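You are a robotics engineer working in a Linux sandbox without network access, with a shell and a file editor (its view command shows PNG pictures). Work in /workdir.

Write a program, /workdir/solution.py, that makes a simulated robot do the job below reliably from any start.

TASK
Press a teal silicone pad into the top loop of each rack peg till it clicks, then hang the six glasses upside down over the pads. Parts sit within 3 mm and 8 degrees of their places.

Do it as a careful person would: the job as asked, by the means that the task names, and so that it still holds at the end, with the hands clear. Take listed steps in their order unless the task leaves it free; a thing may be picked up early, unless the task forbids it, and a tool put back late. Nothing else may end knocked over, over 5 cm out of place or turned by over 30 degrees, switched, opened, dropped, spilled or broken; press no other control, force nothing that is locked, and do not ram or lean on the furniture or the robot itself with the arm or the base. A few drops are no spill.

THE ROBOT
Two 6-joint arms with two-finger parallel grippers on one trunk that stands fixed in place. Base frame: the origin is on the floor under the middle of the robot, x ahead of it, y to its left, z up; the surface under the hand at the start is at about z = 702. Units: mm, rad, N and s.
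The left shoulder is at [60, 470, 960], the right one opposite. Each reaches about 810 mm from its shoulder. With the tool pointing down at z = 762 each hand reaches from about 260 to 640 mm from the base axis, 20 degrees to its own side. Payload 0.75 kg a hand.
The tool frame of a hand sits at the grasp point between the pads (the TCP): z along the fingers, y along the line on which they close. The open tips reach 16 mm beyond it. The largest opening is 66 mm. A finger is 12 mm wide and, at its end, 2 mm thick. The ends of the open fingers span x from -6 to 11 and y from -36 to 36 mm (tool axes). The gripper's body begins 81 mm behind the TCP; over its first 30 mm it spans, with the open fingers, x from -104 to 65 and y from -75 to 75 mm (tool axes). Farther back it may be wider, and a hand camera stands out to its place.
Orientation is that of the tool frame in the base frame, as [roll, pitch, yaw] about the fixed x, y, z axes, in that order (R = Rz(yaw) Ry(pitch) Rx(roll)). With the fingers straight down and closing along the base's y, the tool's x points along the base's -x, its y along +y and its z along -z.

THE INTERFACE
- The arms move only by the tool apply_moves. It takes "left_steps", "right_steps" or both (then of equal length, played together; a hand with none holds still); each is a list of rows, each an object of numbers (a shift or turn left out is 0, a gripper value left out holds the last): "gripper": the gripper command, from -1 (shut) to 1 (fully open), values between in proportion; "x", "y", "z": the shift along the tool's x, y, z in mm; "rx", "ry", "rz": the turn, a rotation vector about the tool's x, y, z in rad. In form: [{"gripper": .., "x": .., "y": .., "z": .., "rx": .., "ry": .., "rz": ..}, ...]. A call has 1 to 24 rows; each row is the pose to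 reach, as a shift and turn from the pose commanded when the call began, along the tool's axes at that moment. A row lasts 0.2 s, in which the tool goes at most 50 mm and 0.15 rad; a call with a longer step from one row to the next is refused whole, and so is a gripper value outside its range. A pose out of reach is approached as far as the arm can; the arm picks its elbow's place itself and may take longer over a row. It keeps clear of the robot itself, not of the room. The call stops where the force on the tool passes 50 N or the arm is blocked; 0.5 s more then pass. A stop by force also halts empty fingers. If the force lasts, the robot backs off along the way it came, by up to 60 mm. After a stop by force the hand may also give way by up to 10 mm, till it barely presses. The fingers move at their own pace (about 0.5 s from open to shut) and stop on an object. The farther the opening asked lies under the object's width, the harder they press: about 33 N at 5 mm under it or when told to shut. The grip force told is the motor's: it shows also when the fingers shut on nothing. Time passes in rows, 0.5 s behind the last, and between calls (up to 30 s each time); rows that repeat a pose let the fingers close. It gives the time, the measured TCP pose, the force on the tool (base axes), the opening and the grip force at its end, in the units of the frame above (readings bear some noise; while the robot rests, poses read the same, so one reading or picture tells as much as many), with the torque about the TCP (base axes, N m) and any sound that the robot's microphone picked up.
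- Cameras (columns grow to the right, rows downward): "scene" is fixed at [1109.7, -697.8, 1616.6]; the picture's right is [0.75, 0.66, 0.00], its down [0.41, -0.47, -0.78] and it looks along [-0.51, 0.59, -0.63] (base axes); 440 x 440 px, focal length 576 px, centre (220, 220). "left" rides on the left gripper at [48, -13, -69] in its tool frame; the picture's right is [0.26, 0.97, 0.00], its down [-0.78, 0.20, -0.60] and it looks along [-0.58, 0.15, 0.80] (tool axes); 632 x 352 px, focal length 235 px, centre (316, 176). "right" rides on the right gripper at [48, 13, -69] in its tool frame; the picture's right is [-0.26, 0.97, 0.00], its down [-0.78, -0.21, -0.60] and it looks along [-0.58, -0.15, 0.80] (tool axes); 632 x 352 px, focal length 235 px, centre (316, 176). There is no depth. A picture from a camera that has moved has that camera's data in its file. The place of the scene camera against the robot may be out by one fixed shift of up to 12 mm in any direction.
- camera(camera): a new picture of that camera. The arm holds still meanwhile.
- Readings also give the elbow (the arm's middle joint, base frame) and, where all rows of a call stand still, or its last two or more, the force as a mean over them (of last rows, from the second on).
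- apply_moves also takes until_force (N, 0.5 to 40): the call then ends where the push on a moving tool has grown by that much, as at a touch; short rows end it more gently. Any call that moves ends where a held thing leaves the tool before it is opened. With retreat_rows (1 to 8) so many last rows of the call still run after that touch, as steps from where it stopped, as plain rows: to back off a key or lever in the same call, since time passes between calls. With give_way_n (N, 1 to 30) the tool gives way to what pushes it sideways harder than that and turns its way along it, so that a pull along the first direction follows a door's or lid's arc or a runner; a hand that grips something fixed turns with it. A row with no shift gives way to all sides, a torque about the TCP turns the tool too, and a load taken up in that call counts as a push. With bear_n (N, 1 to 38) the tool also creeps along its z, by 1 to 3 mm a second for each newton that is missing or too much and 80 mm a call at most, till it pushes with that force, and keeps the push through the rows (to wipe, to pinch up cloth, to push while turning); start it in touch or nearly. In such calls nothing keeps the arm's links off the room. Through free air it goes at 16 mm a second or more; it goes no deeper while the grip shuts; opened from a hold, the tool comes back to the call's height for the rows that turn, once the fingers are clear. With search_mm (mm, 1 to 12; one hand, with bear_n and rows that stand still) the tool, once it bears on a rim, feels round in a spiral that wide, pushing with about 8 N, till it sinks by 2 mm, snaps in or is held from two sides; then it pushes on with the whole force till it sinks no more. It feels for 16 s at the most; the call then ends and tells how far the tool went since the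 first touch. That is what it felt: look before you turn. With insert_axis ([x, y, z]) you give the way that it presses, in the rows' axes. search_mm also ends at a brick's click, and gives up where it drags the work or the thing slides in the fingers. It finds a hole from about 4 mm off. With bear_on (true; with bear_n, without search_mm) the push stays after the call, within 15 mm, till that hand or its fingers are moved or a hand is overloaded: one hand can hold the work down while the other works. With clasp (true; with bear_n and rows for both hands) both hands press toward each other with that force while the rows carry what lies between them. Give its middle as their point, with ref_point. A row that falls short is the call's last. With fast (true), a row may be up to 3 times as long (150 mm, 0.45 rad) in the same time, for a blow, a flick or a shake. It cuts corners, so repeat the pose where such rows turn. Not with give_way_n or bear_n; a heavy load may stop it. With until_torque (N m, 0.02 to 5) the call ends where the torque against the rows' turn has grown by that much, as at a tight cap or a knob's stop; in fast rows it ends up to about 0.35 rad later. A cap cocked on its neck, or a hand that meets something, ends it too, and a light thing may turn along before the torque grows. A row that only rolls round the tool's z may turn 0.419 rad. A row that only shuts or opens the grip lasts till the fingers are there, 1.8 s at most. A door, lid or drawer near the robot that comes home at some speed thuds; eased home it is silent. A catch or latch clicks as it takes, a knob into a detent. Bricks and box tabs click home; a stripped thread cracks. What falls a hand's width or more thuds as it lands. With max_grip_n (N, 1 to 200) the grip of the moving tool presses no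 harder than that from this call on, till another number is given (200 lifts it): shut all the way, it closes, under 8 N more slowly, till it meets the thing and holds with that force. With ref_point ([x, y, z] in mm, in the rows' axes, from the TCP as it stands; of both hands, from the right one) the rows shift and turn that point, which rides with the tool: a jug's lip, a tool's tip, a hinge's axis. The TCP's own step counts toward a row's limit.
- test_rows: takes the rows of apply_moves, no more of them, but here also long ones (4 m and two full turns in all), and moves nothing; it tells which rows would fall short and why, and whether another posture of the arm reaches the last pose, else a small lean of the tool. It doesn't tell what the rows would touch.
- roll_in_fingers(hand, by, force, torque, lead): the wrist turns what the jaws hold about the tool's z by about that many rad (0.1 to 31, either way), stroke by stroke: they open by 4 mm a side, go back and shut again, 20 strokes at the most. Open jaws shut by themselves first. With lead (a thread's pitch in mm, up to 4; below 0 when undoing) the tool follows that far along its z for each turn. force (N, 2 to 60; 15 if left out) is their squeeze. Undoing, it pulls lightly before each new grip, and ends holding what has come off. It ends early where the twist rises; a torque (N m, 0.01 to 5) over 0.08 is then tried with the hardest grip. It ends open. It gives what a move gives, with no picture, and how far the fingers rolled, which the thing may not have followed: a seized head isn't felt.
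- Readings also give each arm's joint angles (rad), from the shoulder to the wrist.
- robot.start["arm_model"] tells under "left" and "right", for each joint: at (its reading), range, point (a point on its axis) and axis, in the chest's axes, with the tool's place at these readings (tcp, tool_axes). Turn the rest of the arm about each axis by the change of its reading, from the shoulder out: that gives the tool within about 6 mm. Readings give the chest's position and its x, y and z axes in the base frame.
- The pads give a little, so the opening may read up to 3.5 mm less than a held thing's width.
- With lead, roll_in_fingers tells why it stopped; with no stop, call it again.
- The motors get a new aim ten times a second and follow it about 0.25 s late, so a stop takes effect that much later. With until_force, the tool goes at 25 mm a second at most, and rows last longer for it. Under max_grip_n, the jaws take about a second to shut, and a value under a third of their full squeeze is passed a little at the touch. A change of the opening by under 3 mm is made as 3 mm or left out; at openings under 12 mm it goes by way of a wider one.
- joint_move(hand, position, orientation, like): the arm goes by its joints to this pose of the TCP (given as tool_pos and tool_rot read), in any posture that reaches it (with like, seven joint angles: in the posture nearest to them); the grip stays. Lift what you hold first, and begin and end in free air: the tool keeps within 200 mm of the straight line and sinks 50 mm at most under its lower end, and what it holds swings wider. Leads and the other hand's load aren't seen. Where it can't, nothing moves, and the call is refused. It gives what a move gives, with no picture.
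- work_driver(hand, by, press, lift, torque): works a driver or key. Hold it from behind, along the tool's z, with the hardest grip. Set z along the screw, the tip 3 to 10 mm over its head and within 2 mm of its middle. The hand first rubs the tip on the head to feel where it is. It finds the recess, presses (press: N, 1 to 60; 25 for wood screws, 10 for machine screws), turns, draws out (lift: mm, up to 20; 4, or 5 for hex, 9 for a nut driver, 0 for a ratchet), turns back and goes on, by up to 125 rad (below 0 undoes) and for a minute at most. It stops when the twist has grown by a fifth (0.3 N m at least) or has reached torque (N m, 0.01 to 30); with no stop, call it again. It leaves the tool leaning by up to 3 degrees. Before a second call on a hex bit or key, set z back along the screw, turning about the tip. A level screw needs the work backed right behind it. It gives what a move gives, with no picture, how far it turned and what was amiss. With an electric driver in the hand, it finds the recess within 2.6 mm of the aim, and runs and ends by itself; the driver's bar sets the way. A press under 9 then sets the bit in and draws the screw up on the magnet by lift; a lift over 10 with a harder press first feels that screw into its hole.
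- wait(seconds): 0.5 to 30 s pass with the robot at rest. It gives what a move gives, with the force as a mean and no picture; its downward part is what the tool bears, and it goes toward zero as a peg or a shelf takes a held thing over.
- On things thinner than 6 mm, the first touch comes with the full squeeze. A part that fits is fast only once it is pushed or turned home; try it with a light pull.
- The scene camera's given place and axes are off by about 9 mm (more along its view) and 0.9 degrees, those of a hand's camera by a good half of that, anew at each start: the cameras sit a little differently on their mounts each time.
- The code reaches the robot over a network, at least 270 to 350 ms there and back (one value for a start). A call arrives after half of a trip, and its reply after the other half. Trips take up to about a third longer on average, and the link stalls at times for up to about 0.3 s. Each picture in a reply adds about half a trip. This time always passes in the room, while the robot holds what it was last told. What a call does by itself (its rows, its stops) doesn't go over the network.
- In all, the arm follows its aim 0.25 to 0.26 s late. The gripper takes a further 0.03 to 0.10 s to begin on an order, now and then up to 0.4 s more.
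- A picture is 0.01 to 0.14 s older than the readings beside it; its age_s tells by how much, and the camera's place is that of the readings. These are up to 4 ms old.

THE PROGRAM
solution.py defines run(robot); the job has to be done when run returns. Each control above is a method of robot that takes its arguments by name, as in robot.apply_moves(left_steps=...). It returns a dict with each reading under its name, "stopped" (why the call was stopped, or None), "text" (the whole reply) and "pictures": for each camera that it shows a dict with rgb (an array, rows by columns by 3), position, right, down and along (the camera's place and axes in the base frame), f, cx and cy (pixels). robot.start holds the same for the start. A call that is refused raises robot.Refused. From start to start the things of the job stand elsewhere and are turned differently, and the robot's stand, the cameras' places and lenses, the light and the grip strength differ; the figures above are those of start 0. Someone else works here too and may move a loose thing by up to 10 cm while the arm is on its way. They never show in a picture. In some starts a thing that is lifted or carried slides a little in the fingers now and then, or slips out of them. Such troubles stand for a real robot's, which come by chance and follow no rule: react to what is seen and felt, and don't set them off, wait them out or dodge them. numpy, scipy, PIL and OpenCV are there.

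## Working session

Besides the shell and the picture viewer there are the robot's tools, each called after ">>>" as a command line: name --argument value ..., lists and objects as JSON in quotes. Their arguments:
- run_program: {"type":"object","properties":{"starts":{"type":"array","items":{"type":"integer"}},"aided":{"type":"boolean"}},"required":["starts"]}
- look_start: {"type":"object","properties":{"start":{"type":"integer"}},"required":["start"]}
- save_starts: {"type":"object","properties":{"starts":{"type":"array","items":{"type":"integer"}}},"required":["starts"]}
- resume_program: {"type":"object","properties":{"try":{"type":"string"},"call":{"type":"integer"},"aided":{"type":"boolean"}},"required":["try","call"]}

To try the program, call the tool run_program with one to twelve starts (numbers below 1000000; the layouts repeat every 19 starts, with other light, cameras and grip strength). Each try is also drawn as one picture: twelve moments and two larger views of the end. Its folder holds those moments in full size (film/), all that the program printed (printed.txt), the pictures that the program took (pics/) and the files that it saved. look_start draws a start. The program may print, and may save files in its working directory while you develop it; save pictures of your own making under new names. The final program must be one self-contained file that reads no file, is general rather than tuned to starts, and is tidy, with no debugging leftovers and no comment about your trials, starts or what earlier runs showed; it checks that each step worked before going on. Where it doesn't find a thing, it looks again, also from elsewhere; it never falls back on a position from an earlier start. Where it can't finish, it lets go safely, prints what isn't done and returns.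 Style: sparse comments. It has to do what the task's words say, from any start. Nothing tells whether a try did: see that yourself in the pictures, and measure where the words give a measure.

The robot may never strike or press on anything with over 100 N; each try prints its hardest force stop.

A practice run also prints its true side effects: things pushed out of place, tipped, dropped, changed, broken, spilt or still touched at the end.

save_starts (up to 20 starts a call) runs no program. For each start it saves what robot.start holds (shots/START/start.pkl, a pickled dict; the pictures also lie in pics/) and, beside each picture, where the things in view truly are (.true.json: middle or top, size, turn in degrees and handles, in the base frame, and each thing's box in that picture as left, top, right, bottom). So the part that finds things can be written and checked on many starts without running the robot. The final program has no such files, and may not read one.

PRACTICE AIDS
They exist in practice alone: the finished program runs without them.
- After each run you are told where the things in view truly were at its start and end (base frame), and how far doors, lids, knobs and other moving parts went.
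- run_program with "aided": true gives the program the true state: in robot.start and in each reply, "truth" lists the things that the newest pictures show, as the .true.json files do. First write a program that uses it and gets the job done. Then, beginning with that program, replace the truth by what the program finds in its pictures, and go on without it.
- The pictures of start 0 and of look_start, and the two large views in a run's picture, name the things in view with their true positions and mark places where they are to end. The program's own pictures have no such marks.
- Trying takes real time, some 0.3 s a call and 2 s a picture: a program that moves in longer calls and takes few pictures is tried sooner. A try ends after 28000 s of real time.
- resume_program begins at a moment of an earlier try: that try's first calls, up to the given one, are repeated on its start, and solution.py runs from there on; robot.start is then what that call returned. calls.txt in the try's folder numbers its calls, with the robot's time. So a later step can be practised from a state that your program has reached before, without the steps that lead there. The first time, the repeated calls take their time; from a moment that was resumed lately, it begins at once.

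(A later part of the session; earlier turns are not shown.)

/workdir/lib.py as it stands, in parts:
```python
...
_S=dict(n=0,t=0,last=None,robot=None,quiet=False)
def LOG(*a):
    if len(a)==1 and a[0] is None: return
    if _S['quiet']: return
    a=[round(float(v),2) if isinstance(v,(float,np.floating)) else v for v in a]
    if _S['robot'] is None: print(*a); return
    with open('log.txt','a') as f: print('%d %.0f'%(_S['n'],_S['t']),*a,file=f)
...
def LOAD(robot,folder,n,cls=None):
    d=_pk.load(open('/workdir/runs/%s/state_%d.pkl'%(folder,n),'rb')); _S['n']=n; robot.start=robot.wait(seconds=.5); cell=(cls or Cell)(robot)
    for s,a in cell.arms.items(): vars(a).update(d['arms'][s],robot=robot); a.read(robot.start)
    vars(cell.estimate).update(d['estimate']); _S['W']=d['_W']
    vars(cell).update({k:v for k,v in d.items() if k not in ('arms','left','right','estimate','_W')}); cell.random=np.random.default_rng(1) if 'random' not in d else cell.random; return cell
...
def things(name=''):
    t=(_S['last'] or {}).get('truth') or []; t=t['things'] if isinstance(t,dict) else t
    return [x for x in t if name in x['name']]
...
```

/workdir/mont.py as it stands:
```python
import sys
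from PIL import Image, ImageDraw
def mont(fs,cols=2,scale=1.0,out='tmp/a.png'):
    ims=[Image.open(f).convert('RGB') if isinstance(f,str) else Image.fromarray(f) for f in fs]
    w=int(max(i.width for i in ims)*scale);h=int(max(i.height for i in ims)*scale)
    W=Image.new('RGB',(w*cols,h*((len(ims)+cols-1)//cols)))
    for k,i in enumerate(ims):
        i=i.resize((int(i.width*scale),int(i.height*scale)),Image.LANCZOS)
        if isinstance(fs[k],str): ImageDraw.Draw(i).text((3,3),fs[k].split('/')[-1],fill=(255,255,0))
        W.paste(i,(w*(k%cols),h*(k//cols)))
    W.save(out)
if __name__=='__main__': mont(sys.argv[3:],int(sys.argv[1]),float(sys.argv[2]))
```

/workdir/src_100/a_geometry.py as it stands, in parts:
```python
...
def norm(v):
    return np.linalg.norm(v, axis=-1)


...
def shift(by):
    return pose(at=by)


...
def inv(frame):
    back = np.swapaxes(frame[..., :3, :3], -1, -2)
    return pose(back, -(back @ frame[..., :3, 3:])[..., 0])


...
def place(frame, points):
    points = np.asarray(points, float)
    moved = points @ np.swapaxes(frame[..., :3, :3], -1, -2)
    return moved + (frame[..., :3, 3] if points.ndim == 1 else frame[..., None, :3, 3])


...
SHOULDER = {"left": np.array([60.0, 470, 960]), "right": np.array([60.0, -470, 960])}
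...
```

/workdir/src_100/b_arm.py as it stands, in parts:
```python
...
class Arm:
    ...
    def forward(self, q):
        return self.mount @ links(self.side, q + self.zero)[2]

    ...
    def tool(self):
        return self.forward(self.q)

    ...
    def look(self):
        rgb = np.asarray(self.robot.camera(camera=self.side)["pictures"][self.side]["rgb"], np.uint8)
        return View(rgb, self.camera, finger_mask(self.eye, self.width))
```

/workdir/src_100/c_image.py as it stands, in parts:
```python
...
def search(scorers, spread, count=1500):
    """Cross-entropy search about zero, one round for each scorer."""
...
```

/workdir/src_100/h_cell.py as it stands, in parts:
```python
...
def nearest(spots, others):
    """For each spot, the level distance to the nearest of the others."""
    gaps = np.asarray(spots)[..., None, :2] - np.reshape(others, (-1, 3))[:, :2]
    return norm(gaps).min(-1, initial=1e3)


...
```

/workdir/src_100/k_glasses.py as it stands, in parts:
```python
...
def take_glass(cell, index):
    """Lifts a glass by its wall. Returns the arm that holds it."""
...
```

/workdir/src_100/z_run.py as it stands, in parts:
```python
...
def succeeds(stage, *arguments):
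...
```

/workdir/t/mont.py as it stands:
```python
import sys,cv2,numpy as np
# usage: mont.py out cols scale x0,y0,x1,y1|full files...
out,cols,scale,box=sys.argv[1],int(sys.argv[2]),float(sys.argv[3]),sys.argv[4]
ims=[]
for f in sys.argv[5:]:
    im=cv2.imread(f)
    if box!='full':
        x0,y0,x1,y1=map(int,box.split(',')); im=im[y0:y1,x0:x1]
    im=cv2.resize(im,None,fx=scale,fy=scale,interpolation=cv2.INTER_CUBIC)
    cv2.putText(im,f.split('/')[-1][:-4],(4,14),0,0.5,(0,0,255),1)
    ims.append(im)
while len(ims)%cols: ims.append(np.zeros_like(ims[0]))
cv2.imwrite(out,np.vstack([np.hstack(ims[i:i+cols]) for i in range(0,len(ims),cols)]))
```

```bash
cd /workdir && sed -n 1,44p src/i_pads.py; ls runs/099_start9 runs/099_start9/film | head -60; ./P 099_start9 544 546 548 617 619 621
```

```text
# ---- Setting things aside

def in_the_way(way, spots, margin):
    gaps = off_rack(way, spots)
    return gaps.min(0) < np.minimum(margin, gaps[0] - 1)


def pad_can_stay(way, spots, margin=0):
    gaps, hemmed_in = off_rack(way, spots) - margin, np.maximum(255 - spots[..., 0], 0)
    return (gaps.min(0) > 45) & (gaps[-1] > 60 + hemmed_in) & (nearest(spots, SHOULDER["right"]) < 575 - margin)


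def free_spots(cell):
    """Spots on the strip of table next to the robot, well in from its edges."""
    spots = grid(np.arange(258, 420, 11), np.arange(-601, 600, 11), [cell.table])
    x, y, _ = spots.T
    spots = spots[(x > 172 + 0.23 * np.abs(y)) & (x < 490 + 0.3 * y) & (place(inv(cell.way[0]), spots)[:, 1] < 420)]
    return spots[(nearest(spots, cell.pads) > 62) & (nearest(spots, cell.glasses) > 120)]


def pad_places(cell, arm):
    """Spots for a held pad, each with the tool poses that set it down as near upright as can be."""
    spots = free_spots(cell)
    spots = spots[pad_can_stay(cell.rack[None], spots, 15)]
    lasting = pad_can_stay(cell.way[np.argmin(apart(cell.way, cell.rack)):], spots, 15)
    tilt = np.ceil((angle_between(arm.pad[:3, 2], -Z) - 55 * DEG) / (np.pi / 2)) * np.pi / 2
    for spot in spots[np.argsort(spots[:, 0] + 0.5 * np.abs(spots[:, 1] + 200) - 1000 * lasting)]:
        pads = resting_pad(cell, spot, SPINS, -tilt * np.sign(arm.pad[0, 2]))
        if tilt:
            next_grips = cap_grips(cell, pads[0], heading_of(pads[:, :3, 2]), STEEP)
            pads = pads[(cell.room(arm, next_grips, 52) > 10) & (arm.leeway(next_grips) > 0.25)]
        if len(pads):
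            yield spot + cell.size * PAD_HEIGHT * Z, pads @ inv(arm.pad)


def glass_places(cell, arm):
    spots = free_spots(cell)
    spots = spots[off_rack(cell.way, spots).min(0) > 100]
    stance = shift(cell.size * GLASS_HEIGHT * Z) @ turn(0, np.pi) if arm.holds_foot else np.eye(4)
    for spot in spots[np.argsort(nearest(spots, cell.left.tool[:3, 3]))]:
        yield spot, shift(spot) @ turn(2, SPINS) @ stance @ inv(arm.glass)


def set_aside(cell, arm):
runs/099_start9:
calls.txt
film
film.png
keep.pkl
log.txt
pics
printed.txt
solution.py
state_1006.pkl
state_1061.pkl
state_1086.pkl
state_112.pkl
state_1136.pkl
state_1189.pkl
state_1242.pkl
state_127.pkl
state_1295.pkl
state_1345.pkl
state_1395.pkl
state_145.pkl
state_168.pkl
state_190.pkl
state_218.pkl
state_252.pkl
state_276.pkl
state_291.pkl
state_323.pkl
state_353.pkl
state_388.pkl
state_405.pkl
state_449.pkl
state_493.pkl
state_540.pkl
state_557.pkl
state_627.pkl
state_68.pkl
state_691.pkl
state_744.pkl
state_797.pkl
state_82.pkl
state_855.pkl
state_908.pkl
state_99.pkl

runs/099_start9/film:
00_0s.png
01_87s.png
02_201s.png
03_394s.png
04_753s.png
05_1040s.png
06_1584s.png
07_2044s.png
08_2384s.png
09_2787s.png
10_3116s.png
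11_3176s.png
/workdir/runs/099_start9/pics/600_left.png /workdir/runs/099_start9/pics/602_left.png /workdir/runs/099_start9/pics/604_left.png /workdir/runs/099_start9/pics/675_left.png /workdir/runs/099_start9/pics/677_left.png /workdir/runs/099_start9/pics/680_left.png
```

```bash
cd /workdir && cat > t/e33.py <<'E'
FROM=('099_start9',540)
def _run(robot):
    cell=LOAD(robot,*FROM); arm=cell.left
    r=robot.wait(seconds=1); LOG(r['left_grip_force'],r['left_force'],arm.width,arm.tool[:3,3],arm.tool[:3,:3])
    for i in range(9):
        arm.look(); t=min(things('emboss'),key=lambda t:norm(t['centre']-arm.tool[:3,3])); LOG(i,arm.width,arm.tool[:3,3],t['centre'],t['tilt'],place(inv(arm.tool)@_S['W'],t['centre']),arm.force)
        if not succeeds(arm.rise,6,30): break
E
python build.py t/e33.py; sed -n 548,557p runs/099_start9/calls.txt
```

```text
548 1191.8 s camera
549 1193.8 s apply_moves
550 1195.3 s apply_moves
551 1196.8 s apply_moves
552 1198.3 s apply_moves
553 1200.0 s apply_moves
554 1201.5 s apply_moves
555 1203.3 s apply_moves
556 1206.1 s apply_moves
557 1207.9 s apply_moves
```

>>> resume_program --try "099_start9" --call 555 --aided true

```text
start 9: the program ran to its end; ended at 1228 s after 20 calls; force stops 0; side effects: drip tray was pushed out of place; glass is still touched; picture: runs/101_start9/film.png
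truly, at the start (base frame, mm): embossed glass middle [459.0, 292.0, 764.0], turned -23.0 degrees; embossed glass middle [584.0, 236.0, 764.0], turned -82.0 degrees; embossed glass middle [435.0, 168.0, 764.0], turned -66.0 degrees; embossed glass middle [403.0, -25.0, 764.0], turned -168.0 degrees; embossed glass middle [708.0, 176.0, 764.0], turned 45.0 degrees; embossed glass middle [639.0, 39.0, 764.0], turned 82.0 degrees; silicone pad middle [406.0, -121.0, 720.0], turned 60.0 degrees; silicone pad middle [400.0, -209.0, 720.0], turned -142.0 degrees; silicone pad middle [198.0, -437.0, 720.0], turned -70.0 degrees; silicone pad middle [461.0, -389.0, 720.0], turned -159.0 degrees; silicone pad middle [387.0, -373.0, 720.0], turned 40.0 degrees; silicone pad middle [374.0, -303.0, 720.0], turned -49.0 degrees; glass rack middle [560.0, -154.0, 826.0], turned -97.0 degrees; drip tray middle [560.0, -154.0, 719.0], turned -97.0 degrees
truly, at the end (base frame, mm): embossed glass middle [435.0, -285.0, 847.0], turned 120.0 degrees; embossed glass middle [503.0, -219.0, 847.0], turned -93.0 degrees; embossed glass middle [347.0, -193.0, 847.0], turned -45.0 degrees; embossed glass middle [368.0, -349.0, 847.0], turned -153.0 degrees; embossed glass middle [698.0, 178.0, 796.0], turned 40.0 degrees; embossed glass middle [639.0, 39.0, 764.0], turned 82.0 degrees; silicone pad middle [416.0, -127.0, 882.0], turned -178.0 degrees; silicone pad middle [279.0, -256.0, 882.0], turned 3.0 degrees; cotton pad bag middle [994.0, 249.0, 720.0]; empty cake cup middle [892.0, -41.0, 730.0], turned -95.0 degrees; glass rack middle [397.0, -232.0, 826.0], turned -137.0 degrees; left table drawer middle [582.0, 380.0, 523.0], slid to 60.2 (shut 0.0, open 440.0); drink bottle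 middle [1035.0, 34.0, 818.0], turned -100.0 degrees; desiccant sachet middle [903.0, -94.0, 715.0]; drip tray middle [397.0, -233.0, 719.0], turned -137.0 degrees; bottle flip cap middle [1028.0, -6.0, 922.0], turned to 128.0 degrees (shut 0.0, open 150.0)
truly, parts that move: tea box flap turns from 0 (shut) to 160 (open) degrees: 109.4 at the start, 109.4 to 109.4 on the way, 109.4 at the end; left table drawer slides from 0 (shut) to 440 (open) mm: 60.2 at the start, 60.2 to 60.2 on the way, 60.2 at the end; bottle flip cap turns from 0 (shut) to 150 (open) degrees: 128 at the start, 128 to 128 on the way, 128 at the end
```

```bash
cd /workdir && ./L 101
```

```text
/workdir/runs/101_start9
542 1206 33.2 [-18.3, 8.1, 2.5] 6.0 [705.16 215.62 803.48] [[0.87 -0. 0.49]
 [0.03 -1. -0.06]
 [0.49 0.07 -0.87]]
543 1206 0 6.0 [705.16 215.62 803.48] [705.0, 176.0, 765.0] 2 [-20.42 34.62 33.54] [-18.6 8.5 2.3]
545 1209 1 6.0 [705.35 215.52 803.47] [705.0, 175.0, 765.0] 2 [-20.63 35.47 33.53] [5.5 -2.3 -1. ]
547 1211 2 6.0 [703.46 216.23 803.47] [703.0, 176.0, 765.0] 2 [-20.14 35.49 33.5 ] [20.8 -9.1 -3.6]
549 1214 3 6.0 [701.48 217.65 803.68] [701.0, 178.0, 764.0] 1 [-20.38 35.04 34.5 ] [6.7 -2.1 -5.7]
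551 1216 4 6.0 [699.81 218.7 804.18] [698.0, 179.0, 765.0] 1 [-20.95 35.35 33.45] [9.2 -4.1 -6.9]
553 1218 5 6.0 [698.23 219.24 805.58] [697.0, 180.0, 766.0] 1 [-20.34 35.01 34.07] [0.1 -1.1 -7.6]
555 1221 6 6.0 [699.45 219.14 814.88] [698.0, 180.0, 775.0] 1 [-21.02 34.73 34.18] [10.7 -4.2 -6.5]
557 1223 7 6.0 [698.47 219.47 818.99] [697.0, 180.0, 779.0] 1 [-20.93 35.14 34.29] [4.4 -1.5 -7.9]
559 1226 8 6.0 [697.59 218.81 825.07] [696.0, 179.0, 786.0] 2 [-20.44 35.41 33.67] [-0.6 0.4 -7.6]
```

```bash
cd /workdir && cat > t/e33.py <<'E'
FROM=('099_start9',540)
def _run(robot):
    cell=LOAD(robot,*FROM); arm=cell.left; cell.at_work='left'
    cell.glasses=[g for g in cell.glasses if g[0]<680]
    def probe():
        arm.look(); t=min(things('emboss'),key=lambda t:norm(t['centre']-arm.tool[:3,3])); LOG(arm.width,arm.q,arm.tool[:3,3],'g',-arm.tool[2,:3],t['centre'],t['tilt'],place(inv(arm.tool)@_S['W'],t['centre']),arm.force); return t
    t=probe(); arm.glass=inv(arm.tool)@shift(place(_S['W'],t['centre'])-52*Z)
    robot.wait(seconds=3); probe()
    f0=arm.follow
    def follow(path,loaded=False,rest=2,width=None):
        LOG('path',len(path))
        for i in range(0,len(path),2):
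            f0(path[i:i+2],loaded,rest,width); probe()
    arm.follow=follow
    succeeds(set_aside,cell,arm)
E
python build.py t/e33.py
```

```text
(no output)
```

>>> resume_program --try "099_start9" --call 556 --aided true

```text
start 9: the program ran to its end; ended at 1262 s after 50 calls; force stops 0; side effects: drip tray was pushed out of place; picture: runs/102_start9/film.png
truly, at the start (base frame, mm): embossed glass middle [459.0, 292.0, 764.0], turned -23.0 degrees; embossed glass middle [584.0, 236.0, 764.0], turned -82.0 degrees; embossed glass middle [435.0, 168.0, 764.0], turned -66.0 degrees; embossed glass middle [403.0, -25.0, 764.0], turned -168.0 degrees; embossed glass middle [708.0, 176.0, 764.0], turned 45.0 degrees; embossed glass middle [639.0, 39.0, 764.0], turned 82.0 degrees; silicone pad middle [406.0, -121.0, 720.0], turned 60.0 degrees; silicone pad middle [400.0, -209.0, 720.0], turned -142.0 degrees; silicone pad middle [198.0, -437.0, 720.0], turned -70.0 degrees; silicone pad middle [461.0, -389.0, 720.0], turned -159.0 degrees; silicone pad middle [387.0, -373.0, 720.0], turned 40.0 degrees; silicone pad middle [374.0, -303.0, 720.0], turned -49.0 degrees; glass rack middle [560.0, -154.0, 826.0], turned -97.0 degrees; drip tray middle [560.0, -154.0, 719.0], turned -97.0 degrees
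truly, at the end (base frame, mm): embossed glass middle [435.0, -285.0, 847.0], turned 120.0 degrees; embossed glass middle [503.0, -219.0, 847.0], turned -93.0 degrees; embossed glass middle [347.0, -193.0, 847.0], turned -45.0 degrees; embossed glass middle [368.0, -349.0, 847.0], turned -153.0 degrees; embossed glass middle [413.0, 214.0, 764.0], turned 110.0 degrees; embossed glass middle [639.0, 39.0, 764.0], turned 82.0 degrees; silicone pad middle [416.0, -127.0, 882.0], turned -178.0 degrees; silicone pad middle [279.0, -256.0, 882.0], turned 3.0 degrees; glass rack middle [397.0, -232.0, 826.0], turned -137.0 degrees; drip tray middle [397.0, -233.0, 719.0], turned -137.0 degrees; folded paper middle [502.0, -448.0, 717.0], its own corners [[513.0, -386.0, 724.0], [485.0, -509.0, 712.0], [492.0, -511.0, 712.0], [518.0, -387.0, 724.0]], 100% lying open; left table drawer middle [582.0, 380.0, 523.0], slid to 60.2 (shut 0.0, open 440.0); folded paper middle [541.0, -504.0, 715.0], its own corners [[566.0, -447.0, 712.0], [510.0, -558.0, 719.0], [517.0, -561.0, 719.0], [571.0, -449.0, 712.0]], 100% lying open; folded paper middle [558.0, -489.0, 719.0], its own corners [[500.0, -469.0, 717.0], [580.0, -517.0, 717.0], [594.0, -483.0, 715.0], [502.0, -464.0, 717.0]], 100% lying open
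truly, parts that move: left table drawer slides from 0 (shut) to 440 (open) mm: 60.2 at the start, 60.2 to 60.2 on the way, 60.2 at the end; bottle flip cap turns from 0 (shut) to 150 (open) degrees: 128 at the start, 128 to 128 on the way, 128 at the end
```

```bash
cd /workdir && ./L 102
```

```text
/workdir/runs/102_start9
542 1208 6.0 [0.41 1.14 0.44 -0.14 1.08 -2.62] [701.84 217.18 850.57] g [-0.48 -0.06 0.88] [701.0, 177.0, 811.0] 1 [-20.82 35.4 34.36] [-2. 0.9 -5.5]
544 1212 6.0 [0.41 1.14 0.44 -0.14 1.08 -2.62] [701.84 217.18 850.57] g [-0.48 -0.06 0.88] [701.0, 177.0, 811.0] 1 [-20.82 35.4 34.36] [-2. 0.9 -5.5]
544 1212 aside [412. 213. 711.21] lean 28.72
544 1212 path 24
546 1214 6.0 [0.4 1.14 0.38 -0.15 1.09 -2.63] [712.75 219.74 876.32] g [-0.52 -0.07 0.85] [714.0, 179.0, 838.0] 4 [-20.66 35.51 33.51] [-3.4 1.1 -6.4]
548 1216 6.0 [0.42 1.06 0.44 -0.19 1.08 -2.51] [708.3 213.67 907.25] g [-0.55 -0.12 0.83] [714.0, 172.0, 870.0] 7 [-20.64 35.07 34.19] [21.9 -9.7 -4.6]
550 1218 6.0 [0.49 0.95 0.57 -0.21 1.16 -2.3 ] [667.71 191.22 927.26] g [-0.47 -0.16 0.87] [676.0, 149.0, 892.0] 7 [-20.29 34.74 33.91] [21.9 -12. -2.5]
552 1220 6.0 [0.55 0.83 0.72 -0.23 1.23 -2.06] [621.82 175.5 941.99] g [-0.39 -0.17 0.91] [633.0, 134.0, 907.0] 9 [-21.03 34.03 33.92] [18.9 -12.2 -1. ]
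554 1223 6.0 [0.62 0.7 0.89 -0.26 1.29 -1.84] [571.56 168.95 957.34] g [-0.34 -0.15 0.93] [587.0, 129.0, 922.0] 10 [-21. 34.32 33.89] [15.4 -11.1 -1.3]
556 1225 6.0 [0.69 0.58 1.05 -0.29 1.36 -1.6 ] [516.81 166.99 971.36] g [-0.31 -0.12 0.94] [538.0, 131.0, 935.0] 11 [-19.68 34.28 34.58] [13.3 -11.1 -1.1]
558 1227 6.0 [0.75 0.46 1.21 -0.31 1.42 -1.38] [465.16 175.7 984.28] g [-0.31 -0.09 0.95] [490.0, 144.0, 947.0] 11 [-20.22 33.74 34.18] [8.8 -7.4 -2.9]
560 1229 6.0 [0.82 0.34 1.36 -0.34 1.5 -1.15] [412.6 188.15 996.34] g [-0.34 -0.07 0.94] [443.0, 163.0, 958.0] 9 [-19.18 34.17 34.71] [9.3 -9. -1.9]
562 1231 6.0 [0.88 0.23 1.52 -0.36 1.54 -0.94] [367.53 210.99 1003.07] g [-0.39 -0.08 0.92] [402.0, 192.0, 964.0] 6 [-19.69 34.13 35.31] [7.5 -8.7 -1.5]
564 1234 6.0 [0.88 0.29 1.61 -0.4 1.43 -0.86] [374.04 213.93 951.8 ] g [-0.43 -0.08 0.9 ] [409.0, 197.0, 913.0] 4 [-19.82 33.63 34.93] [0.6 -1.9 0.4]
566 1236 6.0 [0.86 0.39 1.7 -0.45 1.28 -0.8 ] [380.52 224.85 888.95] g [-0.46 -0.07 0.88] [416.0, 210.0, 850.0] 2 [-18.92 33.9 34.95] [-0.1 -2.1 0.9]
568 1238 6.0 [0.86 0.43 1.74 -0.47 1.23 -0.76] [377.61 229.88 861.99] g [-0.48 -0.06 0.88] [413.0, 216.0, 822.0] 1 [-18.93 33.92 35.6 ] [2.1 -1.7 0.8]
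568 1238 path 6
570 1240 6.0 [0.86 0.46 1.75 -0.47 1.2 -0.75] [377.57 229.54 848.35] g [-0.48 -0.06 0.88] [413.0, 215.0, 809.0] 1 [-19.1 34.26 34.76] [1.3 -1.1 0.8]
572 1242 6.0 [0.87 0.52 1.76 -0.49 1.13 -0.69] [376.99 227.23 819.17] g [-0.48 -0.06 0.88] [413.0, 213.0, 780.0] 2 [-18.88 34.42 34.99] [1.5 -0.9 0.7]
574 1244 6.0 [0.87 0.54 1.77 -0.5 1.1 -0.68] [377.15 227.69 808.24] g [-0.48 -0.06 0.88] [413.0, 213.0, 769.0] 2 [-19.07 34.44 34.96] [1.3 -1.6 0.9]
574 1244 path 5
576 1246 6.0 [0.87 0.55 1.78 -0.51 1.1 -0.68] [376.44 228.17 805.43] g [-0.48 -0.06 0.88] [412.0, 214.0, 766.0] 2 [-18.76 34. 35.29] [1. -1.2 0.8]
578 1249 6.0 [0.87 0.55 1.77 -0.5 1.1 -0.68] [376.84 228.6 803.82] g [-0.48 -0.06 0.88] [412.0, 214.0, 764.0] 1 [-19.55 33.86 35.18] [-8.4 7.5 7.7]
580 1251 6.0 [0.87 0.55 1.77 -0.5 1.1 -0.68] [378.64 227.69 804.23] g [-0.48 -0.06 0.88] [413.0, 213.0, 764.0] 1 [-20.09 32.97 35.43] [-8.3 8.3 13.7]
580 1251 path 1
582 1253 30.0 [0.87 0.57 1.77 -0.5 1.08 -0.67] [379.4 227.38 798. ] g [-0.47 -0.07 0.88] [413.0, 214.0, 764.0] 0 [-16.16 32.13 30.48] [-4.3 3.6 3.1]
582 1253 path 7
584 1255 30.0 [0.87 0.55 1.76 -0.49 1.1 -0.68] [378.15 227.83 807.32] g [-0.47 -0.06 0.88] [413.0, 214.0, 764.0] 0 [-20.8 32.97 38.55] [-0.1 -1.1 -4.4]
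586 1257 30.0 [0.87 0.49 1.75 -0.48 1.17 -0.72] [379.74 228.58 836.83] g [-0.48 -0.06 0.87] [413.0, 214.0, 764.0] 0 [-36.18 29.95 63.57] [-1.4 0.5 -5.4]
588 1260 30.0 [0.87 0.44 1.74 -0.47 1.21 -0.75] [379.58 227.54 857.39] g [-0.47 -0.07 0.88] [413.0, 214.0, 764.0] 0 [-44.62 28.15 82.44] [-0.6 0.8 -4. ]
590 1262 30.0 [0.87 0.43 1.74 -0.47 1.22 -0.76] [379.68 227.15 861.7 ] g [-0.47 -0.07 0.88] [413.0, 214.0, 764.0] 0 [-45.94 27.45 86.66] [-0.6 0. -4.6]
```

```bash
cd /workdir && cat > t/e33.py <<'E'
FROM=('099_start9',540)
def _run(robot):
    cell=LOAD(robot,*FROM); arm=cell.left; cell.at_work='left'
    cell.glasses=[g for g in cell.glasses if g[0]<680]
    def probe():
        arm.look(); t=min(things('emboss'),key=lambda t:norm(t['centre']-arm.tool[:3,3])); LOG(arm.width,arm.q,arm.tool[:3,3],'g',-arm.tool[2,:3],t['centre'],t['tilt'],place(inv(arm.tool)@_S['W'],t['centre']),arm.force); return t
    t=probe(); arm.glass=inv(arm.tool)@shift(place(_S['W'],t['centre'])-52*Z)
    f0=arm.follow
    def follow(path,loaded=False,rest=2,width=None):
        LOG('path',len(path),np.c_[path,arm.forward(np.array(path))[:,:3,3]][:8])
        f0(path,loaded,rest,width); probe()
    arm.follow=follow
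    succeeds(set_aside,cell,arm); probe()
E
python build.py t/e33.py
```

```text
(no output)
```

>>> resume_program --try "099_start9" --call 556 --aided true

```text
start 9: the program ran to its end; ended at 1228 s after 14 calls; force stops 0; side effects: drip tray was pushed out of place; picture: runs/103_start9/film.png
truly, at the start (base frame, mm): embossed glass middle [459.0, 292.0, 764.0], turned -23.0 degrees; embossed glass middle [584.0, 236.0, 764.0], turned -82.0 degrees; embossed glass middle [435.0, 168.0, 764.0], turned -66.0 degrees; embossed glass middle [403.0, -25.0, 764.0], turned -168.0 degrees; embossed glass middle [708.0, 176.0, 764.0], turned 45.0 degrees; embossed glass middle [639.0, 39.0, 764.0], turned 82.0 degrees; silicone pad middle [406.0, -121.0, 720.0], turned 60.0 degrees; silicone pad middle [400.0, -209.0, 720.0], turned -142.0 degrees; silicone pad middle [198.0, -437.0, 720.0], turned -70.0 degrees; silicone pad middle [461.0, -389.0, 720.0], turned -159.0 degrees; silicone pad middle [387.0, -373.0, 720.0], turned 40.0 degrees; silicone pad middle [374.0, -303.0, 720.0], turned -49.0 degrees; glass rack middle [560.0, -154.0, 826.0], turned -97.0 degrees; drip tray middle [560.0, -154.0, 719.0], turned -97.0 degrees
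truly, at the end (base frame, mm): embossed glass middle [435.0, -285.0, 847.0], turned 120.0 degrees; embossed glass middle [503.0, -219.0, 847.0], turned -93.0 degrees; embossed glass middle [347.0, -193.0, 847.0], turned -45.0 degrees; embossed glass middle [368.0, -349.0, 847.0], turned -153.0 degrees; embossed glass middle [415.0, 213.0, 764.0], turned 110.0 degrees; embossed glass middle [639.0, 39.0, 764.0], turned 82.0 degrees; silicone pad middle [416.0, -127.0, 882.0], turned -178.0 degrees; silicone pad middle [279.0, -256.0, 882.0], turned 3.0 degrees; glass rack middle [397.0, -232.0, 826.0], turned -137.0 degrees; drip tray middle [397.0, -233.0, 719.0], turned -137.0 degrees; folded paper middle [502.0, -448.0, 717.0], its own corners [[513.0, -386.0, 724.0], [485.0, -509.0, 712.0], [492.0, -511.0, 712.0], [518.0, -387.0, 724.0]], 100% lying open; left table drawer middle [582.0, 380.0, 523.0], slid to 60.2 (shut 0.0, open 440.0); folded paper middle [541.0, -504.0, 715.0], its own corners [[566.0, -447.0, 712.0], [510.0, -558.0, 719.0], [517.0, -561.0, 719.0], [571.0, -449.0, 712.0]], 100% lying open; folded paper middle [558.0, -489.0, 719.0], its own corners [[500.0, -469.0, 717.0], [580.0, -517.0, 717.0], [594.0, -483.0, 715.0], [502.0, -464.0, 717.0]], 100% lying open
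truly, parts that move: left table drawer slides from 0 (shut) to 440 (open) mm: 60.2 at the start, 60.2 to 60.2 on the way, 60.2 at the end; bottle flip cap turns from 0 (shut) to 150 (open) degrees: 128 at the start, 128 to 128 on the way, 128 at the end
```

```bash
cd /workdir && ./L 103 | head -30
```

```text
/workdir/runs/103_start9
542 1208 6.0 [0.41 1.14 0.44 -0.14 1.08 -2.62] [701.84 217.18 850.57] g [-0.48 -0.06 0.88] [701.0, 177.0, 811.0] 1 [-20.82 35.4 34.36] [-2. 0.9 -5.5]
542 1208 aside [412. 213. 711.21] lean 28.72
542 1208 path 24 [[0.41 1.14 0.43 -0.15 1.08 -2.62 706.15 218.79 859.04]
 [0.4 1.13 0.4 -0.16 1.07 -2.62 714.33 222.24 876.15]
 [0.39 1.12 0.36 -0.17 1.07 -2.61 725.47 227.97 902.2 ]
 [0.42 1.07 0.42 -0.18 1.09 -2.51 709.39 216. 910.91]
 [0.45 1.01 0.5 -0.2 1.13 -2.4 689.44 203.76 918.21]
 [0.48 0.95 0.58 -0.21 1.16 -2.29 668.03 193.08 925.67]
 [0.52 0.89 0.65 -0.22 1.19 -2.18 645.31 184.07 933.22]
 [0.55 0.83 0.73 -0.23 1.22 -2.07 621.42 176.86 940.82]]
545 1215 6.0 [0.87 0.42 1.73 -0.47 1.23 -0.76] [378.39 224.13 868.22] g [-0.47 -0.08 0.88] [414.0, 209.0, 829.0] 2 [-19.55 33.83 35.2 ] [0.1 -0.9 -0.1]
545 1215 path 7 [[0.87 0.43 1.74 -0.47 1.22 -0.75 378.31 224.38 864.15]
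 [0.87 0.44 1.74 -0.48 1.2 -0.74 378.15 224.87 856. ]
 [0.87 0.47 1.75 -0.48 1.18 -0.73 377.91 225.62 843.77]
 [0.87 0.49 1.76 -0.49 1.15 -0.71 377.68 226.36 831.55]
 [0.87 0.52 1.76 -0.49 1.13 -0.7 377.44 227.11 819.32]
 [0.87 0.54 1.77 -0.5 1.11 -0.69 377.28 227.61 811.17]
 [0.87 0.54 1.77 -0.5 1.1 -0.68 377.2 227.85 807.1 ]]
547 1218 6.0 [0.87 0.54 1.77 -0.5 1.1 -0.68] [377.84 227.18 807.24] g [-0.48 -0.07 0.88] [413.0, 213.0, 768.0] 2 [-18.9 33.48 35.12] [0.2 -1.9 0.1]
547 1218 path 5 [[0.87 0.55 1.77 -0.5 1.1 -0.68 377.77 227.26 806.39]
 [0.87 0.55 1.77 -0.5 1.1 -0.68 377.63 227.41 804.69]
 [0.87 0.56 1.77 -0.5 1.09 -0.68 377.41 227.63 802.14]
 [0.87 0.56 1.77 -0.5 1.09 -0.67 377.27 227.78 800.45]
 [0.87 0.56 1.77 -0.5 1.09 -0.67 377.2 227.85 799.6 ]]
549 1221 6.0 [0.87 0.55 1.77 -0.5 1.09 -0.68] [378.53 228.39 803.83] g [-0.48 -0.06 0.88] [414.0, 214.0, 765.0] 2 [-18.82 33.97 34.62] [-1.8 -1.6 7.7]
549 1221 path 1 [[0.87 0.56 1.77 -0.5 1.09 -0.67 377.2 227.85 799.6 ]]
551 1223 30.0 [0.86 0.56 1.77 -0.5 1.09 -0.68] [378.92 229.29 801.11] g [-0.47 -0.06 0.88] [415.0, 213.0, 764.0] 0 [-19.4 35.37 32.38] [0.7 -0.9 2.2]
551 1223 path 7 [[0.86 0.55 1.77 -0.5 1.1 -0.68 378.92 229.29 805.59]
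 [0.86 0.53 1.77 -0.49 1.12 -0.7 378.92 229.29 814.54]
```

```bash
cd /workdir && cat > t/e34.py <<'E'
FROM=('099_start9',540)
def _run(robot):
    cell=LOAD(robot,*FROM); arm=cell.left
    def probe():
        arm.look(); t=min(things('emboss'),key=lambda t:norm(t['centre']-arm.tool[:3,3])); LOG(arm.width,arm.q,arm.tool[:3,3],'g',-arm.tool[2,:3],t['centre'],t['tilt'],place(inv(arm.tool)@_S['W'],t['centre']),arm.force); return t
    take_glass(cell, np.argsort(nearest(cell.glasses, SHOULDER["left"]))[0])
    f0=arm.follow
    def follow(path,loaded=False,rest=2,width=None):
        T=arm.forward(np.array(path))
        LOG('path',len(path),np.c_[path,T[:,:3,3],-T[:,2,:3]][:8])
        f0(path,loaded,rest,width); arm.follow=f0
    arm.follow=follow
    succeeds(set_aside,cell,arm); probe()
E
python build.py t/e34.py
```

```text
(no output)
```

>>> resume_program --try "099_start9" --call 540 --aided true

```text
start 9: the program ran to its end; ended at 1204 s after 15 calls; force stops 0; side effects: drip tray was pushed out of place; picture: runs/104_start9/film.png
truly, at the start (base frame, mm): embossed glass middle [459.0, 292.0, 764.0], turned -23.0 degrees; embossed glass middle [584.0, 236.0, 764.0], turned -82.0 degrees; embossed glass middle [435.0, 168.0, 764.0], turned -66.0 degrees; embossed glass middle [403.0, -25.0, 764.0], turned -168.0 degrees; embossed glass middle [708.0, 176.0, 764.0], turned 45.0 degrees; embossed glass middle [639.0, 39.0, 764.0], turned 82.0 degrees; silicone pad middle [406.0, -121.0, 720.0], turned 60.0 degrees; silicone pad middle [400.0, -209.0, 720.0], turned -142.0 degrees; silicone pad middle [198.0, -437.0, 720.0], turned -70.0 degrees; silicone pad middle [461.0, -389.0, 720.0], turned -159.0 degrees; silicone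 pad middle [387.0, -373.0, 720.0], turned 40.0 degrees; silicone pad middle [374.0, -303.0, 720.0], turned -49.0 degrees; glass rack middle [560.0, -154.0, 826.0], turned -97.0 degrees; drip tray middle [560.0, -154.0, 719.0], turned -97.0 degrees
truly, at the end (base frame, mm): embossed glass middle [435.0, -285.0, 847.0], turned 120.0 degrees; embossed glass middle [503.0, -219.0, 847.0], turned -93.0 degrees; embossed glass middle [347.0, -193.0, 847.0], turned -45.0 degrees; embossed glass middle [368.0, -349.0, 847.0], turned -153.0 degrees; embossed glass middle [755.0, 339.0, 750.0], turned -11.0 degrees; embossed glass middle [639.0, 39.0, 764.0], turned 82.0 degrees; silicone pad middle [416.0, -127.0, 882.0], turned -178.0 degrees; silicone pad middle [279.0, -256.0, 882.0], turned 3.0 degrees; hair tie packet middle [879.0, 321.0, 719.0]; cotton pad bag middle [994.0, 249.0, 720.0]; glass rack middle [397.0, -232.0, 826.0], turned -137.0 degrees; empty cake cup middle [892.0, -41.0, 730.0], turned -95.0 degrees; drink bottle middle [1035.0, 34.0, 818.0], turned -100.0 degrees; bottle flip cap middle [1028.0, -6.0, 922.0], turned to 128.0 degrees (shut 0.0, open 150.0); drip tray middle [397.0, -233.0, 719.0], turned -137.0 degrees; folded paper middle [502.0, -448.0, 717.0], its own corners [[513.0, -386.0, 724.0], [485.0, -509.0, 712.0], [492.0, -511.0, 712.0], [518.0, -387.0, 724.0]], 100% lying open
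truly, parts that move: tea box flap turns from 0 (shut) to 160 (open) degrees: 109.4 at the start, 109.4 to 109.4 on the way, 109.4 at the end; left table drawer slides from 0 (shut) to 440 (open) mm: 60.2 at the start, 60.2 to 60.2 on the way, 60.2 at the end; bottle flip cap turns from 0 (shut) to 150 (open) degrees: 128 at the start, 128 to 128 on the way, 128 at the end
Broke off a step: the left arm was stopped in row 5 (left hand): the held thing left the tool; the commanded pose is now the measured one
```

```bash
cd /workdir && ./L 104 | head -30
```

```text
/workdir/runs/104_start9
541 1177 glass [707. 176.5 713.68] left lean 30.24
545 1187 rim [707. 176.5 713.68] [(([1. , 0.25, -2.48]), 0.57), (([-15.5 , 100.75, -2.48]), 0.15)]
545 1187 true embossed [708.0, 176.0, 764.0] est-true [1.21 -1.67 -2.48] tilt 0 yaw 45.0
547 1190 rim [708. 176.75 711.21] [(([0.25, 0.25, 0. ]), 0.53)]
549 1193 rim [708. 176.75 711.21] [(([-0.5, -0.5, 0. ]), 0.43)]
553 1201 pinch 5.6
553 1201 aside [412. 213. 711.21] lean 30.07
553 1201 path 28 [[0.4 1.16 0.41 -0.15 1.08 -2.62 706.69 222.02 846.07 -0.48 -0.06 0.87]
 [0.39 1.15 0.4 -0.14 1.09 -2.63 712.86 231.72 861.87 -0.5 -0.07 0.86]
 [0.36 1.12 0.38 -0.13 1.1 -2.65 721.17 246.74 885.64 -0.52 -0.08 0.85]
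 [0.33 1.09 0.37 -0.12 1.12 -2.67 728.3 262.28 909.45 -0.54 -0.09 0.84]
 [0.35 1.04 0.4 -0.13 1.14 -2.61 718.74 257.61 927.95 -0.53 -0.11 0.84]
 [0.38 0.97 0.47 -0.16 1.18 -2.5 698.75 242.62 943.29 -0.5 -0.13 0.86]
 [0.42 0.91 0.54 -0.18 1.22 -2.39 677.34 229.55 958.46 -0.47 -0.14 0.87]
 [0.46 0.84 0.61 -0.2 1.26 -2.28 654.68 218.45 973.39 -0.44 -0.15 0.89]]
554 1203 ! stopped in row 5 (left hand): the held thing left the tool; the commanded pose is now the measured one None
555 1203 0.0 [0.34 1.08 0.4 -0.12 1.1 -2.66] [725.01 256.62 911.84] g [-0.54 -0.1 0.84] [755.0, 339.0, 750.0] 87 [-55.86 -99.11 143.95] [-15.6 5.1 -2.8]
Broke off a step: the left arm was stopped in row 5 (left hand): the held thing left the tool; the commanded pose is now the measured one
```

View /workdir/runs/104_start9/film.png

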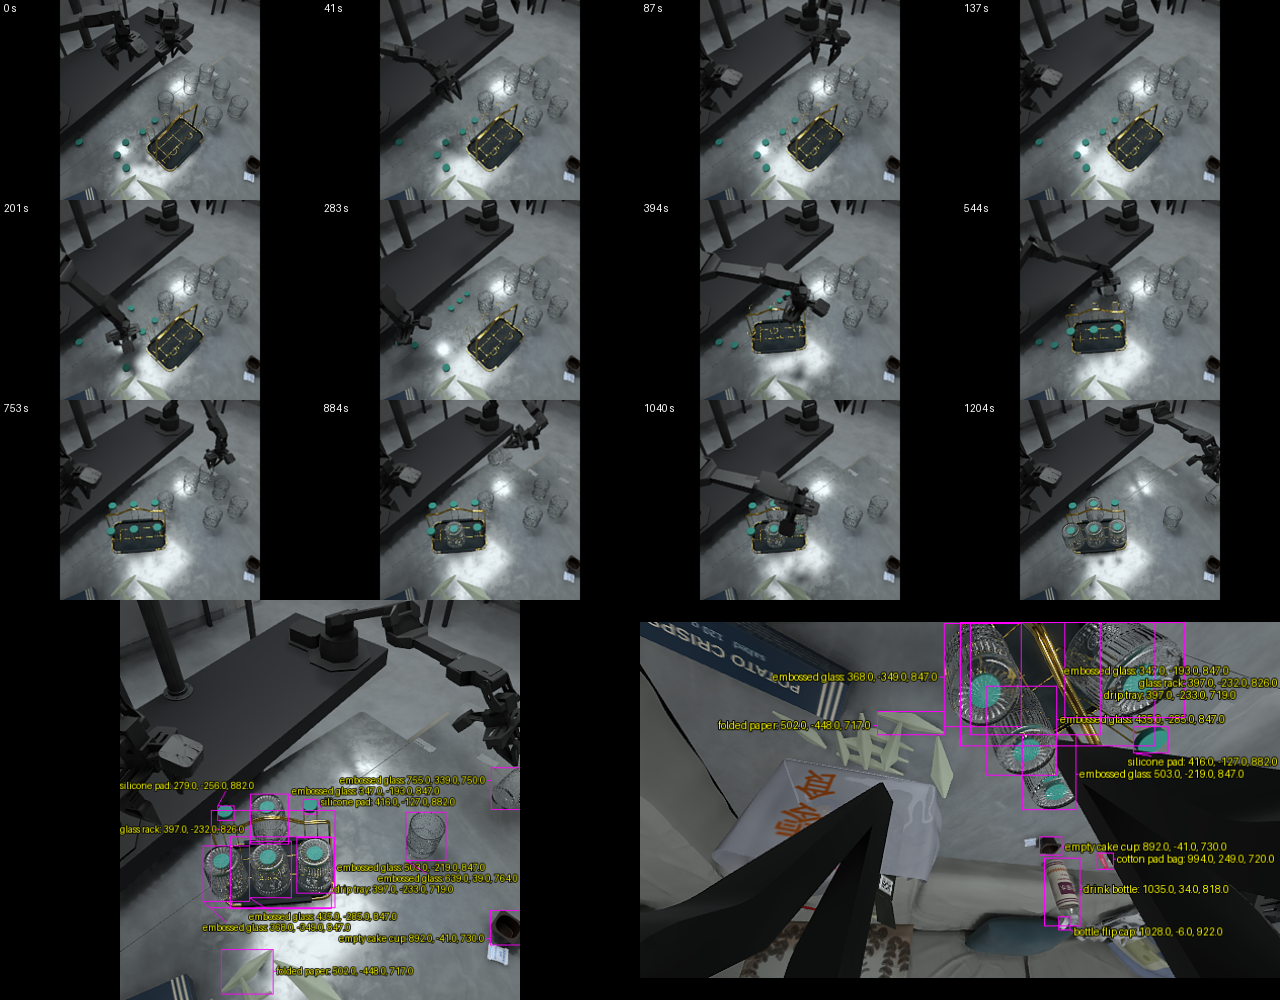

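```bash
cd /workdir && ls runs/104_start9/film runs/104_start9/pics | tail -40; tail -16 runs/104_start9/calls.txt
```

```text
runs/104_start9/film:
00_0s.png
01_41s.png
02_87s.png
03_137s.png
04_201s.png
05_283s.png
06_394s.png
07_544s.png
08_753s.png
09_884s.png
10_1040s.png
11_1204s.png

runs/104_start9/pics:
602_left.json
602_left.png
604_left.json
604_left.png
606_left.json
606_left.png
612_left.json
612_left.png
540 1175.3 s apply_moves
541 1176.7 s wait
542 1180.0 s apply_moves
543 1184.3 s apply_moves
544 1187.3 s apply_moves
545 1187.7 s camera
546 1189.9 s apply_moves
547 1190.3 s camera
548 1192.9 s apply_moves
549 1193.2 s camera
550 1195.2 s apply_moves
551 1196.8 s apply_moves
552 1198.7 s apply_moves
553 1201.2 s apply_moves
554 1203.1 s apply_moves
555 1203.5 s camera
```

```bash
cd /workdir && cat > t/e35.py <<'E'
FROM=('099_start9',540)
def _run(robot):
    cell=LOAD(robot,*FROM); arm=cell.left
    def probe():
        arm.look(); t=min(things('emboss'),key=lambda t:norm(t['centre']-arm.tool[:3,3])); LOG(arm.width,arm.q,arm.tool[:3,3],'g',-arm.tool[2,:3],t['centre'],t['tilt'],place(inv(arm.tool)@_S['W'],t['centre']),arm.force); return t
    P=np.array([[0.4,1.16,0.41,-0.15,1.08,-2.62],[0.39,1.15,0.4,-0.14,1.09,-2.63],[0.36,1.12,0.38,-0.13,1.1,-2.65],[0.33,1.09,0.37,-0.12,1.12,-2.67],[0.35,1.04,0.4,-0.13,1.14,-2.61],[0.38,0.97,0.47,-0.16,1.18,-2.5],[0.42,0.91,0.54,-0.18,1.22,-2.39],[0.46,0.84,0.61,-0.2,1.26,-2.28]])
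    probe()
    succeeds(arm.follow,P); probe()
E
python build.py t/e35.py
```

```text
(no output)
```

>>> resume_program --try "104_start9" --call 553 --aided true

```text
start 9: the program ran to its end; ended at 1206 s after 4 calls; force stops 0; side effects: drip tray was pushed out of place; glass is still touched; picture: runs/105_start9/film.png
truly, at the start (base frame, mm): embossed glass middle [459.0, 292.0, 764.0], turned -23.0 degrees; embossed glass middle [584.0, 236.0, 764.0], turned -82.0 degrees; embossed glass middle [435.0, 168.0, 764.0], turned -66.0 degrees; embossed glass middle [403.0, -25.0, 764.0], turned -168.0 degrees; embossed glass middle [708.0, 176.0, 764.0], turned 45.0 degrees; embossed glass middle [639.0, 39.0, 764.0], turned 82.0 degrees; silicone pad middle [406.0, -121.0, 720.0], turned 60.0 degrees; silicone pad middle [400.0, -209.0, 720.0], turned -142.0 degrees; silicone pad middle [198.0, -437.0, 720.0], turned -70.0 degrees; silicone pad middle [461.0, -389.0, 720.0], turned -159.0 degrees; silicone pad middle [387.0, -373.0, 720.0], turned 40.0 degrees; silicone pad middle [374.0, -303.0, 720.0], turned -49.0 degrees; glass rack middle [560.0, -154.0, 826.0], turned -97.0 degrees; drip tray middle [560.0, -154.0, 719.0], turned -97.0 degrees
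truly, at the end (base frame, mm): embossed glass middle [435.0, -285.0, 847.0], turned 120.0 degrees; embossed glass middle [503.0, -219.0, 847.0], turned -93.0 degrees; embossed glass middle [347.0, -193.0, 847.0], turned -45.0 degrees; embossed glass middle [368.0, -349.0, 847.0], turned -153.0 degrees; embossed glass middle [662.0, 168.0, 946.0], turned 59.0 degrees; embossed glass middle [639.0, 39.0, 764.0], turned 82.0 degrees; silicone pad middle [416.0, -127.0, 882.0], turned -178.0 degrees; silicone pad middle [279.0, -256.0, 882.0], turned 3.0 degrees; glass rack middle [397.0, -232.0, 826.0], turned -137.0 degrees; drip tray middle [397.0, -233.0, 719.0], turned -137.0 degrees; folded paper middle [502.0, -448.0, 717.0], its own corners [[513.0, -386.0, 724.0], [485.0, -509.0, 712.0], [492.0, -511.0, 712.0], [518.0, -387.0, 724.0]], 100% lying open; empty cake cup middle [892.0, -41.0, 730.0], turned -95.0 degrees; cotton pad bag middle [994.0, 249.0, 720.0]; bottle flip cap middle [1028.0, -6.0, 922.0], turned to 128.0 degrees (shut 0.0, open 150.0); folded paper middle [541.0, -504.0, 715.0], its own corners [[566.0, -447.0, 712.0], [510.0, -558.0, 719.0], [517.0, -561.0, 719.0], [571.0, -449.0, 712.0]], 100% lying open; folded paper middle [558.0, -489.0, 719.0], its own corners [[500.0, -469.0, 717.0], [580.0, -517.0, 717.0], [594.0, -483.0, 715.0], [502.0, -464.0, 717.0]], 100% lying open
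truly, parts that move: left table drawer slides from 0 (shut) to 440 (open) mm: 60.2 at the start, 60.2 to 60.2 on the way, 60.2 at the end; bottle flip cap turns from 0 (shut) to 150 (open) degrees: 128 at the start, 128 to 128 on the way, 128 at the end
```

```bash
cd /workdir && ./L 105 | head -30
```

```text
/workdir/runs/105_start9
542 1202 5.6 [0.41 1.17 0.42 -0.15 1.08 -2.61] [703.22 217.27 838.28] g [-0.47 -0.06 0.88] [703.0, 177.0, 795.0] 2 [-22.32 35.25 37.75] [-0.4 0.4 -8.1]
544 1206 5.6 [0.47 0.83 0.6 -0.2 1.26 -2.3 ] [652.4 210.92 985.7 ] g [-0.45 -0.16 0.88] [662.0, 168.0, 946.0] 7 [-22.45 34.83 38.05] [19.4 -10. -1.6]
```

```bash
cd /workdir && python - <<'E'
import glob,re,os
from collections import Counter
n=Counter()
for d in sorted(glob.glob('runs/0[5-9]*')):
    f=d+'/log.txt'
    if not os.path.exists(f): continue
    last=''; lean=None
    for l in open(f,errors='ignore'):
        w=l.split()
        if len(w)<3: continue
        if w[2]=='glass' and 'lean' in l: lean=round(float(w[-1]))
        if w[2] in('pinch',): n['pinch',lean and lean>10]+=1
        if w[2] in ('glass','pinch','aside','handover','offered','at','hang','pad','raise','slide','slide:','pull','down','drop'): last=w[2]
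        if 'left the tool' in l and '!' in l: print(os.path.basename(d),w[0],'after',last,'lean',lean,re.search(r'row \d+ \(\w+|\(\w+',l).group(0))
print(n)
E
```

```text
055_start13 153 after aside lean None row 18 (right
063_start0 506 after handover lean 4 row 8 (left
063_start0 599 after down lean 4 row 7 (right
063_start8 535 after down lean 4 row 17 (right
065_start5 423 after pull lean None row 4 (left
066_start5 223 after pull lean None row 4 (left
068_start12 684 after slide: lean 4 row 8 (right
068_start18 524 after at lean 4 row 9 (right
072_start12 700 after  lean None row 21 (right
083_start12 699 after slide: lean None row 4 (right
083_start12 731 after slide: lean None row 5 (right
083_start12 756 after slide: lean None row 4 (right
083_start12 757 after slide: lean None row 1 (right
083_start12 790 after slide: lean None row 6 (right
083_start12 824 after slide: lean None row 14 (right
083_start12 855 after slide: lean None row 1 (right
099_start101 433 after at lean 4 row 7 (right
099_start101 741 after hang lean 4 row 17 (right
099_start101 906 after at lean 4 row 7 (right
099_start101 1065 after hang lean 4 row 1 (right
099_start101 1225 after hang lean 4 row 19 (right
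099_start101 1390 after hang lean 4 row 18 (right
099_start102 798 after hang lean 4 row 14 (right
099_start102 912 after hang lean 4 row 20 (right
099_start102 976 after raise lean 4 row 23 (left
099_start13 668 after glass lean 18 row 8 (left
099_start9 557 after aside lean 30 row 5 (left
099_start9 627 after aside lean 40 row 5 (left
Counter({('pinch', False): 235, ('pinch', True): 31})
```

```bash
cd /workdir && ./L 099_start13 | awk '$1>=655 && $1<=720' | cut -c1-150; diff src_094/k_glasses.py src/k_glasses.py; diff src_094/b_arm.py src/b_arm.py; ./L 063_start0 | awk '$1>=495 && $1<=510' | cut -c1-150
```

```text
656 1454 hung [-0.56 0.02 0.59] [-0.08 0.02] 0.51 off [0.7 -0. ]
656 1454 TRUEOFF 3 [0.99 0.1 ] err [-0.29 -0.1 ] tilt 180 rack [(371.0, -216.0, -109.0)]
657 1458 nudged [1.79 1.74]
657 1458 glass [686. 250. 708.04] left lean 18.43
662 1472 rim [686. 250. 708.04] [(([1. , 0.25, 0.01]), 0.58), (([-60.5 , 66.25, 0.01]), 0.16)]
662 1472 true embossed [683.0, 254.0, 757.0] est-true [1.6 -1.26 1.01] tilt 0 yaw -83.0
664 1475 rim [687. 250.25 708.05] [(([-0.5 , 0.25, 0. ]), 0.55)]
666 1478 rim [687. 250.25 708.05] [(([-0.5, -0.5, 0. ]), 0.46)]
668 1483 ! stopped in row 8 (left hand): the held thing left the tool; the commanded pose is now the measured one None
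668 1483 FAILED the left arm was stopped in row 8 (left hand): the held thing left the tool; the commanded pose is now the measured one
672 1493 by pads [0. 0. -0.71 1.62 3.03 0. ] [0.82]
672 1493 true glass rack [371.0, -216.0, 818.0] est-true [-0.82 1.72 2.51] tilt 0 yaw -109.0
679 1506 survey 3 pads [] glasses [[668.0, 301.0]]
679 1506 hang 5 25.0 2.8 0.67
684 1520 hung [4.78 19.16 -1.74] [-0.82 0.4 ] 0.14 off None
684 1520 TRUEOFF 5 [0. 0.] err None tilt 180 rack [(371.0, -216.0, -109.0)]
685 1523 glass [668. 301. 708.04] left lean 4.01
689 1534 rim [668. 301. 708.04] [(([1. , 0.25, 0. ]), 0.58), (([88.75, 54.25, 0. ]), 0.16)]
689 1534 true embossed [665.0, 304.0, 757.0] est-true [1.59 -0.27 1.01] tilt 0 yaw -83.0
691 1536 rim [669. 301.25 708.04] [(([-0.5 , 0.25, 0. ]), 0.5)]
693 1540 rim [669. 301.25 708.04] [(([-0.5, -0.5, 0. ]), 0.41)]
695 1545 pinch 3.6
695 1545 handover 280.0 120.0 205 90.0 15.0 0.39 [0.2 0.54 2.54 1.85 1.77 -1.53] [1.09 0.76 1.29 1.1 0.59 -0.9 ]
697 1556 offered 3.6
700 1562 foot 100 [0.34 -1.95 0.24 3.18 1.62 -4.35] 0.61
702 1565 foot 70 [-0.63 -0.09 0.11 0.52 -0.67 0.32] 0.66
704 1568 foot 35 [-0.63 0.28 -0.26 -0.24 0.88 -0.11] 0.69
706 1574 at [-0.07 0.07 -0.19 0.04 0.42 0.25]
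709 1581 hang 5 25.0 2.8 0.67
714 1596 held [-0.34 3.19 -0.01 0.47 0.06 1.55] 0.5 61.6
718 1607 down [2.26 0.84 1.1 ] -3.0 [-3.4 -1.3 12.2]
719 1607 held [-1.05 1.83 0.03 0.31 0.04 0.65] 0.56 61.6
719 1607 off [-3.44 -0.57 0.03]
495 1029 glass [507.5 434.5 703.29] lean 4.01
499 1039 rim [507.5 434.5 703.29] [(([-0.5 , 0.25, -1.9 ]), 0.52)]
499 1039 true embossed [507.0, 433.0, 754.0] est-true [2.08 0.34 -3.6 ] tilt 0 yaw -70.0
501 1042 rim [507. 434.75 701.39] [(([0.25, 0.25, 0. ]), 0.44)]
503 1044 rim [507. 434.75 701.39] [(([0.25, 0.25, 0. ]), 0.42)]
505 1049 pinch 3.4
505 1049 handover 320.0 120.0 170 70.0 15.0 0.35 [0.18 0.8 1.95 1.48 1.8 1.92] [1.05 0.87 1.31 1.7 0.55 -0.78]
506 1052 ! stopped in row 8 (left hand): the held thing left the tool; the commanded pose is now the measured one thud
506 1052 FAILED the left arm was stopped in row 8 (left hand): the held thing left the tool; the commanded pose is now the measured one
509 1057 by pads [0. 0. -0.18 0.09 -0.5 0. ] [0.91]
509 1057 true glass rack [384.0, -229.0, 816.0] est-true [0.67 -0.32 -3.13] tilt 0 yaw -119.0
```

```bash
cd /workdir && python t/mont.py /tmp/m.png 3 0.75 full $(./P 099_start9 632-660 | cut -d' ' -f1-8) $(./P 099_start9 683-686 | cut -d' ' -f1)
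```

```text
(no output)
```

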